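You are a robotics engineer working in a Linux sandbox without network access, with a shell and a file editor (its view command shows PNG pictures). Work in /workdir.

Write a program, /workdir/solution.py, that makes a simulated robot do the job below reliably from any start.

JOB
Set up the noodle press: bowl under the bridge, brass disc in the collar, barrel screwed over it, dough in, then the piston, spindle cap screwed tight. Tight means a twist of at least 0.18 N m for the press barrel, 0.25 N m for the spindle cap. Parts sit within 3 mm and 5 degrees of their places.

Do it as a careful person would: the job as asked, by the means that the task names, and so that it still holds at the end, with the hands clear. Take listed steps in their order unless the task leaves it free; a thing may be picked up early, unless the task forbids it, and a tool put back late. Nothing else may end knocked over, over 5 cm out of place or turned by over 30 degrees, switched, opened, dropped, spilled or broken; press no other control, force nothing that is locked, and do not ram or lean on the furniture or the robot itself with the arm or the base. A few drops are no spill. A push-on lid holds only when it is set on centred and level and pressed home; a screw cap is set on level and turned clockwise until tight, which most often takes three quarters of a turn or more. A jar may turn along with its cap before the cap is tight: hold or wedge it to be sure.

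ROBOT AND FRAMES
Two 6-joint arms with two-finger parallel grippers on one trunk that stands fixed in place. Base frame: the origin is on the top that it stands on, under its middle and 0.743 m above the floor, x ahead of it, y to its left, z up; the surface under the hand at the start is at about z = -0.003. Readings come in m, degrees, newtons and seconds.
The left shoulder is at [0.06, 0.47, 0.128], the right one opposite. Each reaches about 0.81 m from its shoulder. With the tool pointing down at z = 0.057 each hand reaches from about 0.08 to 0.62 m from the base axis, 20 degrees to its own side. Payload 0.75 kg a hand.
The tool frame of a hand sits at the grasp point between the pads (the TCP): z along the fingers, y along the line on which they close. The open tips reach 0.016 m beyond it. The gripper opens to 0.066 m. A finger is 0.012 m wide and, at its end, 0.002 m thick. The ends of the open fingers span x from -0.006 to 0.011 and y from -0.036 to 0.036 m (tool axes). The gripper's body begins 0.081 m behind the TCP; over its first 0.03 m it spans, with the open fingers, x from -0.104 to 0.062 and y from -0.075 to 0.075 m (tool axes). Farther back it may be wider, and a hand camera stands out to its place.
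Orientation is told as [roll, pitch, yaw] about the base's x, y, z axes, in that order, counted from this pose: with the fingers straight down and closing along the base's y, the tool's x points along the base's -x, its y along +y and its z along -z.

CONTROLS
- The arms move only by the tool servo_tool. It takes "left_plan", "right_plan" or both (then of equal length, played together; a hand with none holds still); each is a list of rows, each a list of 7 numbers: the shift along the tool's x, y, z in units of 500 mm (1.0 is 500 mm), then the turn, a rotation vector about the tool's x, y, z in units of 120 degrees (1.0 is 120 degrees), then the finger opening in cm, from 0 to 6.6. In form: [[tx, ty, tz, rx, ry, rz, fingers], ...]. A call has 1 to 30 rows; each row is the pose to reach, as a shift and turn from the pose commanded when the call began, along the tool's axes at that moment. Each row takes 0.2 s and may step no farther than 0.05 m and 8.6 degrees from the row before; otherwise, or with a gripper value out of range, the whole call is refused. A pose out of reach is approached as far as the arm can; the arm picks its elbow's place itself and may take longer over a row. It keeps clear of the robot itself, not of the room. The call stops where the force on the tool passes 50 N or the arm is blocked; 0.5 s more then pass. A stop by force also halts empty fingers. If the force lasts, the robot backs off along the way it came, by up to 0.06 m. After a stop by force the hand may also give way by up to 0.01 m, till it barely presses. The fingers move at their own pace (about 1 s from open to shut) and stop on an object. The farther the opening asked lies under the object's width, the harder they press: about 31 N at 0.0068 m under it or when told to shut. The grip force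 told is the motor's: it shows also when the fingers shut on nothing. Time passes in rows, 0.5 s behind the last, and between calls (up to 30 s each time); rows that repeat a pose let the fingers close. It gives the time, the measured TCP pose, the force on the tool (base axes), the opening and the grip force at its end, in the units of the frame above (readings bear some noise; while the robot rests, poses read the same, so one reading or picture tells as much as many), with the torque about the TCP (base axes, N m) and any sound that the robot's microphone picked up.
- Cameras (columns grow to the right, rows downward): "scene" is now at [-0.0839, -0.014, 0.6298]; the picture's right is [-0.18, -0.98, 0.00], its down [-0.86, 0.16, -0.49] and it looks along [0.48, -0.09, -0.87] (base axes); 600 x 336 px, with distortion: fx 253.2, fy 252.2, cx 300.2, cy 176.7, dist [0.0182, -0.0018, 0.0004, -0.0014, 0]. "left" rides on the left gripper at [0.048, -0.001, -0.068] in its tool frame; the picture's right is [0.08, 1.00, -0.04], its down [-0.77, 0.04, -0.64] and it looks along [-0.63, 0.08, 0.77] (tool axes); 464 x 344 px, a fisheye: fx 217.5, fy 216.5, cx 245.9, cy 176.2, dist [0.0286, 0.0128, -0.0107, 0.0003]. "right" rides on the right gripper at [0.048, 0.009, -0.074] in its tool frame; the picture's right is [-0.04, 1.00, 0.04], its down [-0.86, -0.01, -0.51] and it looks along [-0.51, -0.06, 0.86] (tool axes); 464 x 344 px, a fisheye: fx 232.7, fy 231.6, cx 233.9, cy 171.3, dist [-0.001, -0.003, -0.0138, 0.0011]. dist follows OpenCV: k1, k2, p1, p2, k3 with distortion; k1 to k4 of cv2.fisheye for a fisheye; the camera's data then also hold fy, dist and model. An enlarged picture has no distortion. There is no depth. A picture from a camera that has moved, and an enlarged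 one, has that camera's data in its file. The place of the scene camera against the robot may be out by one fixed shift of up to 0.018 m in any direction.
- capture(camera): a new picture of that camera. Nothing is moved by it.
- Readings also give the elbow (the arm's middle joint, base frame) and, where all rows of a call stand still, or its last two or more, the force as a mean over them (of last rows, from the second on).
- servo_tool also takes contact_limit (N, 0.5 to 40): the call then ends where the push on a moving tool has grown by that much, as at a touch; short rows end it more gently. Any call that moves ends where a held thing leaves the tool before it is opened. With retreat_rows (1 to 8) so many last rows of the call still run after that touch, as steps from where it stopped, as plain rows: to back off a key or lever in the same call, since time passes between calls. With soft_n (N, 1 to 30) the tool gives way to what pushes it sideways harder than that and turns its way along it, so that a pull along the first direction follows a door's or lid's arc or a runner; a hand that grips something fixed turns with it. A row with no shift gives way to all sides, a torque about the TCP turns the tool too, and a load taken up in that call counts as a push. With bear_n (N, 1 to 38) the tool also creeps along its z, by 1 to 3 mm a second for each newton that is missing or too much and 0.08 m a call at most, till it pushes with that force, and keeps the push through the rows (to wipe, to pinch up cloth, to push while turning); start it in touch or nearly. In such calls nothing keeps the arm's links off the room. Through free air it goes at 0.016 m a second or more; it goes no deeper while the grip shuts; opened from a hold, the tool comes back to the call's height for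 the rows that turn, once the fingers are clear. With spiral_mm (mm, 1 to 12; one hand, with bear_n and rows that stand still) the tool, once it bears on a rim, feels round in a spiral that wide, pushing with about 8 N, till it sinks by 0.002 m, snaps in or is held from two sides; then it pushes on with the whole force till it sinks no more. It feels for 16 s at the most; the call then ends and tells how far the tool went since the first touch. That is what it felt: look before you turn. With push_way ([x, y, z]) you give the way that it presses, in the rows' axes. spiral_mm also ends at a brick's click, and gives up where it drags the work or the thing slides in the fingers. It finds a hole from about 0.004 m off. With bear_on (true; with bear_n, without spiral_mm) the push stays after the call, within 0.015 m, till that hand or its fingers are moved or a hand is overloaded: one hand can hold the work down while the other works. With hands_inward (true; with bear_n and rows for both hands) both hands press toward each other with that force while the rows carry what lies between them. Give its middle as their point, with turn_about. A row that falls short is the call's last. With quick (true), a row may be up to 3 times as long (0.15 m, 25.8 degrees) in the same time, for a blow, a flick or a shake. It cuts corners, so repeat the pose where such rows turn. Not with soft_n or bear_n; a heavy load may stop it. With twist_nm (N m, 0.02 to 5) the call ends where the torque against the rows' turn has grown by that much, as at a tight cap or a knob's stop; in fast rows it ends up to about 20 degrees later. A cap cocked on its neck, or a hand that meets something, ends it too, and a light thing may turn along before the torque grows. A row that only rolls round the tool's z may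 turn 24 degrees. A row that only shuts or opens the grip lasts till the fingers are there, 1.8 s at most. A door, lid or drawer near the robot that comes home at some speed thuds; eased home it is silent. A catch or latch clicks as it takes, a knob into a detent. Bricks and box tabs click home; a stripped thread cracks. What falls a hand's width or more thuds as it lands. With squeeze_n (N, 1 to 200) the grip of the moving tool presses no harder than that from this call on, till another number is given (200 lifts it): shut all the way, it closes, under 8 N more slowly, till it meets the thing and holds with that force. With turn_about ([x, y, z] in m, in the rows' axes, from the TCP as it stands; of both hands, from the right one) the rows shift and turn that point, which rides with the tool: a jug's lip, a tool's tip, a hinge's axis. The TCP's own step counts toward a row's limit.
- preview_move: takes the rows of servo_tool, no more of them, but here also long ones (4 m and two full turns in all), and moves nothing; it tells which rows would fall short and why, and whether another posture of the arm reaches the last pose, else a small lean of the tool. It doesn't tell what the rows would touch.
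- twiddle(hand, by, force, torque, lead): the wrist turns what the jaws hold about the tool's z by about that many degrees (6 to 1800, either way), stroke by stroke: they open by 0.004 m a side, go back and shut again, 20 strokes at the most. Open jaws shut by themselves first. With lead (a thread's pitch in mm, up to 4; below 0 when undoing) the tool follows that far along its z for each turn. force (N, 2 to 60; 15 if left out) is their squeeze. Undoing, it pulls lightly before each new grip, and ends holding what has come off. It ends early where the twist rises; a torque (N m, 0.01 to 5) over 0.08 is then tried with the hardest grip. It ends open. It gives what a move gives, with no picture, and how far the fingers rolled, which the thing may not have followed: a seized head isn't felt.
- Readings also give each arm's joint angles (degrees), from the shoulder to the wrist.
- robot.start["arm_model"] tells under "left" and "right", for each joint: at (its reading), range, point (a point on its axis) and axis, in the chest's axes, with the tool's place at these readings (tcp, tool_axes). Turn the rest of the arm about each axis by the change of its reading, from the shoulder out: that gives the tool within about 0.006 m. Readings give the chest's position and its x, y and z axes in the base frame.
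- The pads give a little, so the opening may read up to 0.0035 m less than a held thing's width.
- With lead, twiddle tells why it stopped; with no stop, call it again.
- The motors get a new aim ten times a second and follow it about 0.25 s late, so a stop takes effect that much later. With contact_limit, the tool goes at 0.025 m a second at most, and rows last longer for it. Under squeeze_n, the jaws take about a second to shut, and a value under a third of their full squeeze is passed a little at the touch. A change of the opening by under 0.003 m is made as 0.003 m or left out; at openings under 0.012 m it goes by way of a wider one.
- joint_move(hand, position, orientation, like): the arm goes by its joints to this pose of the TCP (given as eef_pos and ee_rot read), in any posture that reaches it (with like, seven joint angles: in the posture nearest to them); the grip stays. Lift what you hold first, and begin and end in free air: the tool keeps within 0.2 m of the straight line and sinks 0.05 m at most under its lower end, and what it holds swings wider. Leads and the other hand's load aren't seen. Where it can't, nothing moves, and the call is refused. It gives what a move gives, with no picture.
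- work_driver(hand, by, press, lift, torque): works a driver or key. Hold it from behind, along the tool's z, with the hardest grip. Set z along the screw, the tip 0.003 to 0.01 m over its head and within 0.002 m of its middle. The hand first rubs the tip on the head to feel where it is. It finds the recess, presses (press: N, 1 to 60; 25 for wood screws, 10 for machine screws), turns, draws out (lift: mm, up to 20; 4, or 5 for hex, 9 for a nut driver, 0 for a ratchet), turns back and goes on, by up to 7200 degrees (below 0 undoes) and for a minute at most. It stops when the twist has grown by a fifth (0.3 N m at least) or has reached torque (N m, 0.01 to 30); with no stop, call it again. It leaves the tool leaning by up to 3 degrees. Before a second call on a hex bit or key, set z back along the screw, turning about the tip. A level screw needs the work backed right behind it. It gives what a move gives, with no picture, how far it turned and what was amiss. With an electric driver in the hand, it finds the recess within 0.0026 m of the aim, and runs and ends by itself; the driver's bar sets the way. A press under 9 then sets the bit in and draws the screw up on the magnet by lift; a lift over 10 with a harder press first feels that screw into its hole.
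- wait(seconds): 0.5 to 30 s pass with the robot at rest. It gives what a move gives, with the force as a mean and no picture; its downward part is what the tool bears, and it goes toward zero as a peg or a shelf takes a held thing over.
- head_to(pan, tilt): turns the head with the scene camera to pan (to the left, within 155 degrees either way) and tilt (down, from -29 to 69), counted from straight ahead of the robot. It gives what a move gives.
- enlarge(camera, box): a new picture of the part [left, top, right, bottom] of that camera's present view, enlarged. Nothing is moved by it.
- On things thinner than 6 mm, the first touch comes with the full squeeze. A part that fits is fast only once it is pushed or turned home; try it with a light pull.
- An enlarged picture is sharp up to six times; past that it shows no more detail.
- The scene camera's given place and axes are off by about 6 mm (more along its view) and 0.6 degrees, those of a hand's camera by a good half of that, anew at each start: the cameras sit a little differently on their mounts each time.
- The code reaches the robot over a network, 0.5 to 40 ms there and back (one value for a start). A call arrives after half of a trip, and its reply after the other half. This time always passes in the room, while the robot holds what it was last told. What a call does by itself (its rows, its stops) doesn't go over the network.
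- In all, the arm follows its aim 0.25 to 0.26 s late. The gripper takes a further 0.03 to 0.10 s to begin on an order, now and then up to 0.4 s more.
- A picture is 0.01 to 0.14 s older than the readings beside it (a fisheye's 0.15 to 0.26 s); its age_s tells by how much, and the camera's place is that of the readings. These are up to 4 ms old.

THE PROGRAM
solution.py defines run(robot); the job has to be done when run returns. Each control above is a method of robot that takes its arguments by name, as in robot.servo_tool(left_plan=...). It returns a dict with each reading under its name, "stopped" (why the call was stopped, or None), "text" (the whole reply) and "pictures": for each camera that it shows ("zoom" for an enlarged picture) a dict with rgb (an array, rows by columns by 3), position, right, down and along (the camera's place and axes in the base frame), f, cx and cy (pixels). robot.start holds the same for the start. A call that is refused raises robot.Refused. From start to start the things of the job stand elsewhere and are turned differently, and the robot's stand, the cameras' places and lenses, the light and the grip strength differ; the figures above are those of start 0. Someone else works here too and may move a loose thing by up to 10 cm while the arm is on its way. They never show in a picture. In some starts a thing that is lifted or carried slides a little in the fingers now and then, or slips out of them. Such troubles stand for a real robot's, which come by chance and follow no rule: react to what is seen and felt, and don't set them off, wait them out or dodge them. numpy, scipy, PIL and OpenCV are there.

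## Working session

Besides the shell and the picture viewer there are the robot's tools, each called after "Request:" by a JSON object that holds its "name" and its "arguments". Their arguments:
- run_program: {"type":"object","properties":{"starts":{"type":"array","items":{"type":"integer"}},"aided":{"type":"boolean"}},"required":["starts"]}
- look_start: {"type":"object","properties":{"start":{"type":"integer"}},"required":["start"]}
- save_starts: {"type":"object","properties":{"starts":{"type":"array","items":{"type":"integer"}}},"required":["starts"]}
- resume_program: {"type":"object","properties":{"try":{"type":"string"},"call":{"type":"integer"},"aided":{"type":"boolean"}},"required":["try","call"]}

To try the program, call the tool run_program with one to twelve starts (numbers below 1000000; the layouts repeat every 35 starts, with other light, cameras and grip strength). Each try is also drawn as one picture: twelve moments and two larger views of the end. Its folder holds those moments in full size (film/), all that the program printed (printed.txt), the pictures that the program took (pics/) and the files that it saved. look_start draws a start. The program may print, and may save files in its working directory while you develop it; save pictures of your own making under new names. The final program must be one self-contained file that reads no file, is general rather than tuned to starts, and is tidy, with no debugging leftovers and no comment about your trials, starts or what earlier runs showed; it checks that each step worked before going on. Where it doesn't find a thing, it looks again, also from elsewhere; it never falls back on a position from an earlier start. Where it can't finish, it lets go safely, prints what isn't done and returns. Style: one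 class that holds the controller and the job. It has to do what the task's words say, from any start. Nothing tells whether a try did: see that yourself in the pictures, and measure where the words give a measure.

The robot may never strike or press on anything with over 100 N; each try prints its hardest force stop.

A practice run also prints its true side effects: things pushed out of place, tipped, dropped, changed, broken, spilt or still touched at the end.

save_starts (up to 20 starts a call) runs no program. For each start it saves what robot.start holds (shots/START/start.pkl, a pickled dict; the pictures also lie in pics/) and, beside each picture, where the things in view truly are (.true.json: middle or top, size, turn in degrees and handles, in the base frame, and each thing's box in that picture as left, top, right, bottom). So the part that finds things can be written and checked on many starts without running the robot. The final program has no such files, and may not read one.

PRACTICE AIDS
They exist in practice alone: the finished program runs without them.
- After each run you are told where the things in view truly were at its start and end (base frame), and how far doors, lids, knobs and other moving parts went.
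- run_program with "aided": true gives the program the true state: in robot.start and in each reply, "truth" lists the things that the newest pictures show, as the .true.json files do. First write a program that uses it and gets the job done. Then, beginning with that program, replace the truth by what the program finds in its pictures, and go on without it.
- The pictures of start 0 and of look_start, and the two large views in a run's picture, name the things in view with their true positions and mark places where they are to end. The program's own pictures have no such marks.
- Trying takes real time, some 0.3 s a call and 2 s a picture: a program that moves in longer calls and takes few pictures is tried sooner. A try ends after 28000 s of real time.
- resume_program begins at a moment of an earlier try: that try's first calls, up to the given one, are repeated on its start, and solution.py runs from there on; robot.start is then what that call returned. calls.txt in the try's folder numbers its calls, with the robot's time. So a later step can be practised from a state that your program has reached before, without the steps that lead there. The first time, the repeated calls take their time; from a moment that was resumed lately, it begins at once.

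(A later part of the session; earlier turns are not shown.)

```bash
cd /workdir && sed -n 1,420p solution.py
```

```text
"""Sets up the noodle press: bowl, bridge, brass disc, barrel, dough, piston and spindle cap.

Lengths are in millimetres, angles in degrees and poses are 4 x 4 matrices.
"""
import itertools
from types import SimpleNamespace as Record

import cv2
import numpy as np
from numpy.linalg import inv as inverse, norm
from scipy.spatial import ConvexHull, cKDTree
from scipy.spatial.distance import cdist
from scipy.spatial.transform import Rotation

X, Y, Z = np.eye(3)


# ---------------------------------------------------------------- poses

def unit(v):
    return v / (norm(v, axis=-1, keepdims=True) + 1e-12)


def turn(vector):
    """Rotation matrix of a rotation vector."""
    return cv2.Rodrigues(np.radians(vector, dtype=float))[0]


def turn_vector(matrix):
    return np.degrees(Rotation.from_matrix(matrix[:3, :3]).as_rotvec())


def angle(a, b):
    return float(np.degrees(np.arctan2(norm(np.cross(a, b)), np.dot(a, b))))


def swing(a, b):
    """The shortest rotation that takes direction a to direction b."""
    return turn(unit(np.cross(a, b)) * angle(a, b))


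def pose(rotation=np.eye(3), place=(0, 0, 0)):
    result = np.eye(4)
    result[:3, :3], result[:3, 3] = rotation, place
    return result


def shift(*place):
    return pose(place=np.ravel(place))


def spin(vector):
    return pose(turn(vector))


def scaled(frame, factor):
    return pose(frame[:3, :3], frame[:3, 3] * factor)


def apply(frame, points):
    return np.asarray(points, float) @ frame[:3, :3].T + frame[:3, 3]


def nudged(frame, step):
    """The pose shifted by step[:3] and turned about its origin by step[3:], both in outer axes."""
    return pose(turn(step[3:6]) @ frame[:3, :3], frame[:3, 3] + step[:3])


def offset(frame, reference):
    """The step for nudged() that leads from reference to frame."""
    return np.r_[frame[:3, 3] - reference[:3, 3], turn_vector(frame[:3, :3] @ reference[:3, :3].T)]


def tool_pose(reply, hand):
    rotation = Rotation.from_euler('xyz', reply[hand + '_ee_rot'], degrees=True).as_matrix()
    return pose(rotation * [-1, 1, -1], 1000 * np.array(reply[hand + '_eef_pos']))


def camera_pose(data):
    rotation = Rotation.from_matrix(np.c_[data['right'], data['down'], data['along']]).as_matrix()
    return pose(rotation, 1000 * np.array(data['position']))


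# ---------------------------------------------------------------- solids

def lathe(profile, rings, sides=(), frame=np.eye(4)):
    """Surface of revolution of (radius, height) points.

    rings are the points that show as circles, sides the segments whose silhouettes show.
    """
    return Record(profile=np.array(profile, float), rings=rings, sides=sides, frame=frame, planes=None)


def hull(corners):
    """Convex solid; its sharp edges and its silhouette show."""
    corners = np.array(corners, float)
    faces = ConvexHull(corners)
    normals = faces.equations[:, :3]
    edges = [(*corners[np.intersect1d(faces.simplices[i], faces.simplices[j])], normals[i], normals[j])
             for i, others in enumerate(faces.neighbors) for j in others
             if i < j and normals[i] @ normals[j] < 0.999]
    return Record(corners=corners, planes=np.unique(faces.equations.round(6), axis=0),
                  edges=[edge for edge in edges if norm(edge[0] - edge[1]) > 6])


def grid(*values):
    return np.array(list(itertools.product(*values)), float)


def rounded_box(half_length, half_width, height, radius):
    arc = np.radians([15, 45, 75])
    return hull([(i * (half_length - radius + radius * c), j * (half_width - radius + radius * c),
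                  height / 2 + k * (height / 2 - radius + radius * s))
                 for c, s in zip(np.cos(arc), np.sin(arc)) for i, j, k in itertools.product((-1, 1), repeat=3)])


def circle(radius, height, count):
    """Points on a circle about z, with their tangents."""
    a = np.arange(count) * 2 * np.pi / count
    return (np.c_[radius * np.cos(a), radius * np.sin(a), np.full(count, height)],
            np.c_[-np.sin(a), np.cos(a), np.zeros(count)])


def segment(a, b, spacing):
    """Points between a and b, with their tangents."""
    count = max(2, int(norm(b - a) / spacing))
    return a + np.outer(np.arange(1, count + 1) / (count + 1), b - a), np.tile(unit(b - a), (count, 1))


def outline(shape, eye, spacing):
    """Points and tangents on the edges that a list of solids shows to an eye."""
    curves = []
    for solid in shape:
        if solid.planes is not None:
            curves += [segment(a, b, spacing) for a, b, one, other in solid.edges
                       if one @ other < 0.5 or (one @ (eye - a)) * (other @ (eye - a)) < 0]
            continue
        local = [circle(r, z, max(10, int(2 * np.pi * r / spacing))) for r, z in solid.profile[list(solid.rings)]]
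        ex, ey, ez = apply(inverse(solid.frame), eye)
        for i in solid.sides:
            (r0, z0), (r1, z1) = solid.profile[i:i + 2]
            cosine = (r0 + (r1 - r0) * (ez - z0) / (z1 - z0)) / (np.hypot(ex, ey) + 1e-9)
            if abs(cosine) < 0.95:
                for a in np.arctan2(ey, ex) + np.arccos(cosine) * np.array([-1, 1]):
                    out = np.array([np.cos(a), np.sin(a), 0])
                    local.append(segment(r0 * out + z0 * Z, r1 * out + z1 * Z, spacing))
        curves += [(apply(solid.frame, p), t @ solid.frame[:3, :3].T) for p, t in local]
    points, tangents = (np.vstack(c) for c in zip(*curves))
    shown = ~hidden(shape, points, eye)
    return points[shown], tangents[shown]


def hidden(shape, points, eye, margin=-0.35):
    """Which points the solids hide from the eye; convex solids are grown by the margin."""
    result = np.zeros(len(points), bool)
    for solid in shape:
        if solid.planes is not None:
            slope = (eye - points) @ solid.planes[:, :3].T + 1e-9
            t = (margin - points @ solid.planes[:, :3].T - solid.planes[:, 3]) / slope
            result |= np.where(slope < 0, t, 0).max(1, initial=0) < np.where(slope > 0, t, 1).min(1, initial=1)
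            continue
        start = apply(inverse(solid.frame), points)
        ray = apply(inverse(solid.frame), eye) - start
        length = norm(ray, axis=1, keepdims=True)
        (px, py, pz), (dx, dy, dz) = start.T[..., None], (ray / length).T[..., None]
        (r0, z0), (r1, z1) = solid.profile[:-1].T, solid.profile[1:].T
        z1 = np.where(z1 == z0, z0 + 0.01, z1)
        slope = (r1 - r0) / (z1 - z0)
        radius = r0 + slope * (pz - z0)
        a = dx ** 2 + dy ** 2 - (slope * dz) ** 2 + 1e-12
        b = px * dx + py * dy - radius * slope * dz
        root = b * b - a * (px ** 2 + py ** 2 - radius ** 2)
        for sign in (-1, 1):
            t = (sign * np.sqrt(root.clip(0)) - b) / a
            z = pz + t * dz
            result |= ((root > 0) & (t > 1) & (t < length) & ((z - z0) * (z - z1) < 0)).any(1)
    return result


def passes_near(cloud, points, eye):
    """For which points the line of sight meets the ball round a cloud."""
    middle, radius = (cloud.max(0) + cloud.min(0)) / 2, norm(np.ptp(cloud, axis=0)) / 2
    return norm(np.cross(unit(points - eye), middle - eye), axis=1) < radius


def skin(shape, spacing=3.5):
    """Points spread over the surface of a list of solids."""
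    points = []
    for solid in shape:
        if solid.planes is not None:
            spans = zip(solid.corners.min(0), solid.corners.max(0))
            points.append(grid(*(np.linspace(a, b, int((b - a) / spacing) + 1) for a, b in spans)))
            continue
        for a, b in zip(solid.profile, solid.profile[1:]):
            for r, z in np.linspace(a, b, int(norm(b - a) / spacing) + 1, endpoint=False):
                points.append(apply(solid.frame, circle(r, z, int(2 * np.pi * r / spacing) + 1)[0]))
    return np.vstack(points)


# ---------------------------------------------------------------- the parts, at their nominal size

def puck(radius, height, bevel, frame=np.eye(4)):
    return [lathe([(0, 0), (radius - bevel, 0), (radius, bevel), (radius, height - bevel), (radius - bevel, height),
                   (0, height)], (1, 2, 3, 4), (2,), frame)]


def pinches(height, depth, leans, radius=0, slope=0):
    """Tool poses that put the spot depth behind the fingertips on a part, by their lean from its axis."""
    return {signed: shift(0, radius, height) @ spin(-slope * X) @ spin((180 - signed) * Y) @ shift(-3, 0, depth - 16)
            for lean in leans for signed in (lean, -lean)}


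def part(shape, tint, tilts=(0,), step=15, reversible=False, **facts):
    """A part lies at one of its tilts; it serves as well when turned by a step or, if reversible, upside down."""
    points = skin(shape)
    ends = [np.eye(4)] + reversible * [shift(0, 0, points[:, 2].max()) @ spin(180 * X)]
    return Record(shape=shape, skin=points, tint=tint, tilts=tilts,
                  symmetries=[end @ spin(bearing * Z) for end in ends for bearing in range(0, 360, step)],
                  **{'squeeze': 200, 'twist': 0, 'weight': 1, **facts})


RED, GREEN, BLUE = ((0.3, 2), (-1, 0.5)), ((-2, -0.17), (-1, -0.05)), ((-1, -0.17), (0, 1))
BRASS, PALE = ((-0.12, 0.6), (-3, -0.3)), ((-0.25, 0.33), (-0.35, 0.25))
STEEL = ((-0.35, 0.35), (-0.5, 0.35))
POST = [(8.66, 13), (8.66, 67.7), (4.8, 67.7), (4.8, 87.5), (2.9, 90.9), (0, 90.9)]
POSTS = [shift(-71.7, 0, 0), shift(71.7, 0, 0)]
DOUGH = (20.25, 42.5, 3.85)
PITCH = 2

# A part ends seat above the origin of its base. It first meets the press entry above that, and is let go drop above it.
PARTS = {
    'stand': part(
        [rounded_box(91.8, 59.6, 13, 2.5), lathe([(29.5, 13), (29.5, 16.8), (25.3, 16.8), (25.3, 13)], range(4))]
        + [lathe(POST, (1, 2, 4), (0, 2), post) for post in POSTS], RED, width=9.6),
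    'bowl': part(
        [lathe([(0, 0), (21.8, 0), (21.8, 5), (28.5, 8), (40.3, 15), (47.6, 26), (51.5, 36.35), (52.4, 40.2),
                (53, 43.2), (51.35, 43.2), (44.6, 26), (37.3, 16), (19.2, 5.45), (0, 5.45)],
               (1, 6, 7, 8, 9, 12), range(1, 6))], PALE,
        base='stand', seat=13, entry=4, drop=0, play=1.8, width=3, grips=pinches(36, 7, (0, 15, 30, 45), 50, 18)),
    'bridge': part(
        [hull(grid((-85, 85), (-27.8, 27.8), (0, 11.55))),
         lathe([(24.7, 11.55), (24.7, 17.5), (23.4, 17.5), (22.55, 16.5), (22.55, 11.55), (18.4, 11.55)],
               range(6), (0,))] + [lathe([(5.66, 11.55)], (0,), (), post) for post in POSTS], STEEL, step=180,
        base='stand', seat=67.7, entry=23.2, drop=0, play=2, width=55.6, grips=pinches(7.5, 5, (0, 15, 30, 45)),
        weight=2.5),
    'disc': part(
        puck(21.75, 14.5, 1), BRASS, (0, 20, 90),
        base='bridge', seat=11.55, entry=6, drop=2, play=1.8, width=43.5, grips=pinches(10.5, 4, (0, 15, 30, 45))),
    'barrel': part(
        [lathe([(26.2, 0), (28.45, 0), (28.45, 11.66), (25.07, 14.55), (25.07, 77), (24.55, 87), (23.5, 87),
                (22.64, 85), (22.64, 7.1), (26.3, 7.1), (26.2, 0)], (0, 1, 2, 3, 5, 6, 8, 9), (1, 3))],
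        STEEL, (0, 93),
        base='bridge', seat=11.55, entry=14.5, drop=4.5, play=2.5, width=50.1, grips=pinches(58, 12, range(0, 91, 15)),
        weight=2, twist=0.18, turned_at=82),
    'dough': part(
        puck(*DOUGH), PALE, (0, 90), reversible=True,
        base='barrel', seat=14.5, entry=72.5, drop=54, play=5, width=40.5, grips=pinches(31, 6, range(0, 61, 15)),
        squeeze=3),
    'piston': part(
        puck(21.93, 23.2, 1.4), GREEN, (0, 20, 90), reversible=True,
        base='barrel', seat=57, entry=30, drop=20, play=3, width=43.9, grips=pinches(18, 4, (0, 15, 30, 45))),
    'cap': part(
        [lathe([(0, 10.6), (25.05, 10.6), (26, 0), (28.1, 0), (28.1, 16.7), (9.8, 16.7), (9.8, 27.3), (4.5, 27.3),
                (4.5, 90.9), (7.6, 90.9), (7.6, 104.5), (0, 104.5)], (1, 2, 3, 4, 5, 6, 9, 10), (3, 5, 7, 9)),
         lathe([(0, -40.5), (4.15, -40.5), (4.15, 40.5), (0, 40.5)], (1, 2), (1,), pose(turn(90 * Y), 97.7 * Z))],
        STEEL, (0, 103),
        base='barrel', seat=76.6, entry=10.4, drop=4.7, play=3, width=9, grips=pinches(46, 10, (45, 60, 75, 90)),
        weight=1.5, twist=0.25, turned_at=100),
    'steel disc': part(puck(21.75, 14.5, 1), PALE),
}
BRACES = [post @ spin(bearing * Z) @ grip for post in POSTS for bearing in range(0, 360, 20)
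          for grip in pinches(88, 5, (30, 45, 60, 75)).values()]
# Parts of like shape are told apart by the share of their surface that has a tint: at least and at most so much.
MARKS = {'disc': (BRASS, 0.1, 1), 'steel disc': (BRASS, 0, 0.1), 'dough': (PALE, 0.45, 1), 'piston': (GREEN, 0.25, 1)}
ORDER = ('bowl', 'bridge', 'disc', 'barrel', 'dough', 'piston', 'cap')


# ---------------------------------------------------------------- fitting shapes to the edges in a picture

COARSE = 3


def picture(rgb, focal, centre):
    """A picture without distortion; covered() tells which points, in the camera's frame, other things hide."""
    return Record(rgb=rgb, smooth=cv2.GaussianBlur(np.float32(rgb), (0, 0), 0.8), focal=focal, centre=np.array(centre),
                  glare=rgb.max(2) > 245, covered=lambda points: points[:, 2] < 0)


def project(view, points):
    return points[..., :2] / points[..., 2:].clip(1) * view.focal + view.centre


def raw_pixels(lens, points):
    """Near enough where points in a camera's frame lie in its plain, distorted picture."""
    aside = norm(points[:, :2], axis=1, keepdims=True) + 1e-9
    bent = np.arctan2(aside, points[:, 2:]) if lens['model'] == 'fisheye' else aside / points[:, 2:].clip(1)
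    return points[:, :2] / aside * bent * (1 + lens['dist'][0] * bent ** 2) * lens['f'] + [lens['cx'], lens['cy']]


def trace(view, shape, place, spacing=2.5):
    """The edges that a shape should show, and how far a nudge of its place moves each across itself."""
    points, tangents = outline(shape, inverse(place)[:3, 3], spacing)
    points = apply(place, points)
    pixels = project(view, points)
    normals = unit(project(view, points + 0.1 * tangents @ place[:3, :3].T) - pixels) @ [[0, 1], [-1, 0]]
    shown = ((pixels > 3) & (pixels < np.subtract(view.rgb.shape[1::-1], 4))).all(1) & ~view.covered(points)
    points, normals = points[shown], normals[shown]
    pull = np.c_[normals, -(normals * points[:, :2]).sum(1) / points[:, 2]] * view.focal / points[:, 2:]
    return Record(points=points, pixels=pixels[shown], normals=normals, share=shown.mean(),
                  slopes=np.c_[pull, np.radians(np.cross(points - place[:3, 3], pull))])


def edges_across(view, edges, reach):
    """Distances and strengths of the four clearest edges in the picture beside each expected one."""
    steps = np.arange(-reach - 2, reach + 3)
    across = edges.pixels[:, None] + steps[:, None] * edges.normals[:, None]
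    along = (edges.normals @ [[0, 1], [-1, 0]])[:, None]
    colours = np.mean([cv2.remap(view.smooth, np.float32(across + k * along), None, cv2.INTER_LINEAR,
                                 borderMode=cv2.BORDER_REPLICATE) for k in (-3, -1.5, 0, 1.5, 3)], 0)
    contrast = norm(colours[:, 2:] - colours[:, :-2], axis=2) / 2
    a, b, c = contrast[:, :-2], contrast[:, 1:-1], contrast[:, 2:]
    strengths = np.where((b > a) & (b >= c), b * b / (b * b + 16), 0)
    distances = steps[2:-2] + ((a - c) / (2 * (a - 2 * b + c).clip(max=-1e-6))).clip(-0.5, 0.5)
    best = np.argsort(-strengths, 1)[:, :4]
    return np.take_along_axis(distances, best, 1), np.take_along_axis(strengths, best, 1)


def coarse(image):
    return cv2.resize(np.float32(image), None, fx=1 / COARSE, fy=1 / COARSE, interpolation=cv2.INTER_AREA)


def direction_maps(view):
    """For each of twelve directions, a coarse map of how clearly a sharp edge faces that way."""
    detail = view.smooth - cv2.GaussianBlur(view.smooth, (0, 0), 2.5)
    dx, dy = cv2.Sobel(detail, -1, 1, 0) / 8, cv2.Sobel(detail, -1, 0, 1) / 8
    xx, yy, xy = (dx * dx).sum(2), (dy * dy).sum(2), (dx * dy).sum(2)
    strength, direction = (xx + yy) / (xx + yy + 12), np.arctan2(2 * xy, xx - yy)
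    maps = [strength * np.cos(direction - i * np.pi / 6).clip(0) ** 2 for i in range(12)]
    return np.array([cv2.GaussianBlur(coarse(cv2.dilate(one, np.ones((3, 3)))), (0, 0), 0.8) for one in maps])


def slide(view, maps, shape, places, reach):
    """The places, each shifted across the picture to where its edges match best; the best come first."""
    pixel = COARSE * places[0][2, 3] / view.focal
    span = min(int(reach / abs(pixel)) + 1, 60)
    maps, found = np.pad(maps, ((0, 0), (span, span + 1), (span, span + 1))), []
    for place in places:
        edges = trace(view, shape, place, 5)
        ways = np.round(np.arctan2(edges.normals[:, 1], edges.normals[:, 0]) * 12 / np.pi).astype(int) % 12
        votes = np.zeros((2 * span + 1, 2 * span + 1), np.float32)
        for (x, y), way in zip(((edges.pixels + 0.5) // COARSE).astype(int), ways):
            votes += maps[way, y:y + 2 * span + 1, x:x + 2 * span + 1]
        y, x = np.subtract(np.unravel_index(votes.argmax(), votes.shape), span) * pixel
        found.append((votes.max() / (len(edges.pixels) + 10), shift(x, y, 0) @ place))
    return [place for _, place in sorted(found, key=lambda item: -item[0])]


def refine(view, shape, place, guess, stiffness, random):
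    """Draws a place onto the nearest edges, tied to the guess by a stiffness; the score is the share that match."""
    for reach, tries in ((14, 30), (6, 10), (3, 1)):
        edges = trace(view, shape, place)
        slopes = edges.slopes
        if len(slopes) < 25 or edges.share < 0.12:
            return Record(place=place, score=0, share=0, information=np.zeros((6, 6)))
        distances, strengths = edges_across(view, edges, reach)
        scatter = inverse(slopes.T @ slopes / len(slopes) * (5 / reach) ** 2 + stiffness)
        steps = random.normal(size=(tries, 6)) @ np.linalg.cholesky(scatter).T
        steps[0], tie = 0, stiffness @ offset(place, guess)
        for blur in np.geomspace(reach / 3.5, max(0.8, reach / 10), 10):
            match = strengths * np.exp(-0.5 * ((distances - (steps @ slopes.T)[..., None]) / blur) ** 2)
            weights = match / (match.sum(2, keepdims=True) + 0.15) * 0.15 / blur ** 2
            normal = slopes.T * weights.sum(2)[:, None] @ slopes
            pull = (weights * distances).sum(2) @ slopes - tie
            steps = np.linalg.solve(normal + stiffness, pull[..., None])[..., 0]
        scores = match.max(2).mean(1)
        best = scores.argmax()
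        place = nudged(place, steps[best])
    variance = 0.3 ** 2 + (0.15 * view.focal / edges.points[:, 2].mean()) ** 2
    information = slopes.T * match[best].max(1) @ slopes * 12 * edges.share / len(slopes) / variance
    depth = np.r_[0.004 * place[:3, 3], 0, 0, 0]
    information = information @ inverse(np.eye(6) + (0.15 ** 2 * np.eye(6) + np.outer(depth, depth)) @ information)
    return Record(place=place, score=scores[best], share=edges.share, information=information)


def locate(view, shape, guess, spread, random):
    """The best fit of a shape near a guess, in the camera's frame, that has the covariance spread."""
    wide = spread + 0.5 * np.eye(6)
    count = min(24 + int(np.trace(spread[3:, 3:]) / 12), 160)
    places = [guess] + [nudged(guess, step) for step in random.multivariate_normal(np.zeros(6), wide, count)]
    across = np.c_[np.eye(2), -guess[:2, 3] / guess[2, 3]]
    reach = 3 * np.sqrt(np.trace(across @ wide[:3, :3] @ across.T))
    starts = slide(view, direction_maps(view), shape, places, reach)[:3]
    fits = [refine(view, shape, start, guess, inverse(4 * wide), random) for start in [guess] + starts]
    for fit in fits:
        fit.surprise = offset(fit.place, guess)
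        fit.oddness = fit.surprise @ fit.information @ inverse(np.eye(6) + spread @ fit.information) @ fit.surprise
    shown = max(fit.share for fit in fits) + 1e-9
    return max(fits, key=lambda fit: fit.score * (0.6 + 0.4 * fit.share / shown) - 0.002 * fit.oddness)


def tinted(view, tint):
    """Which pixels have their logarithms of red over green and of blue over green within the two ranges."""
    ratios = np.log((view.smooth[..., ::2] + 10) / (view.smooth[..., 1:2] + 10))
    return ((ratios > np.min(tint, 1)) & (ratios < np.max(tint, 1))).all(2) & view.rgb.any(2)


def purity(view, tint, points):
    """The share of the points in sight that have a tint; those that lose it to glare don't count."""
    pixels = project(view, points[~view.covered(points)]).astype(int)
    x, y = pixels[((pixels >= 0) & (pixels < view.rgb.shape[1::-1])).all(1)].T
    right = tinted(view, tint)[y, x]
    return right.sum() / ((right | ~view.glare[y, x]).sum() + 10)


def blot(view, points):
    """The pixels that the skin of a part covers."""
    mask = np.zeros(view.rgb.shape[:2], np.uint8)
    x, y = project(view, points).clip(0, np.subtract(mask.shape[::-1], 1)).astype(int).T
    mask[y, x] = 1
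    return cv2.morphologyEx(mask, cv2.MORPH_CLOSE, np.ones((5, 5))) > 0
```

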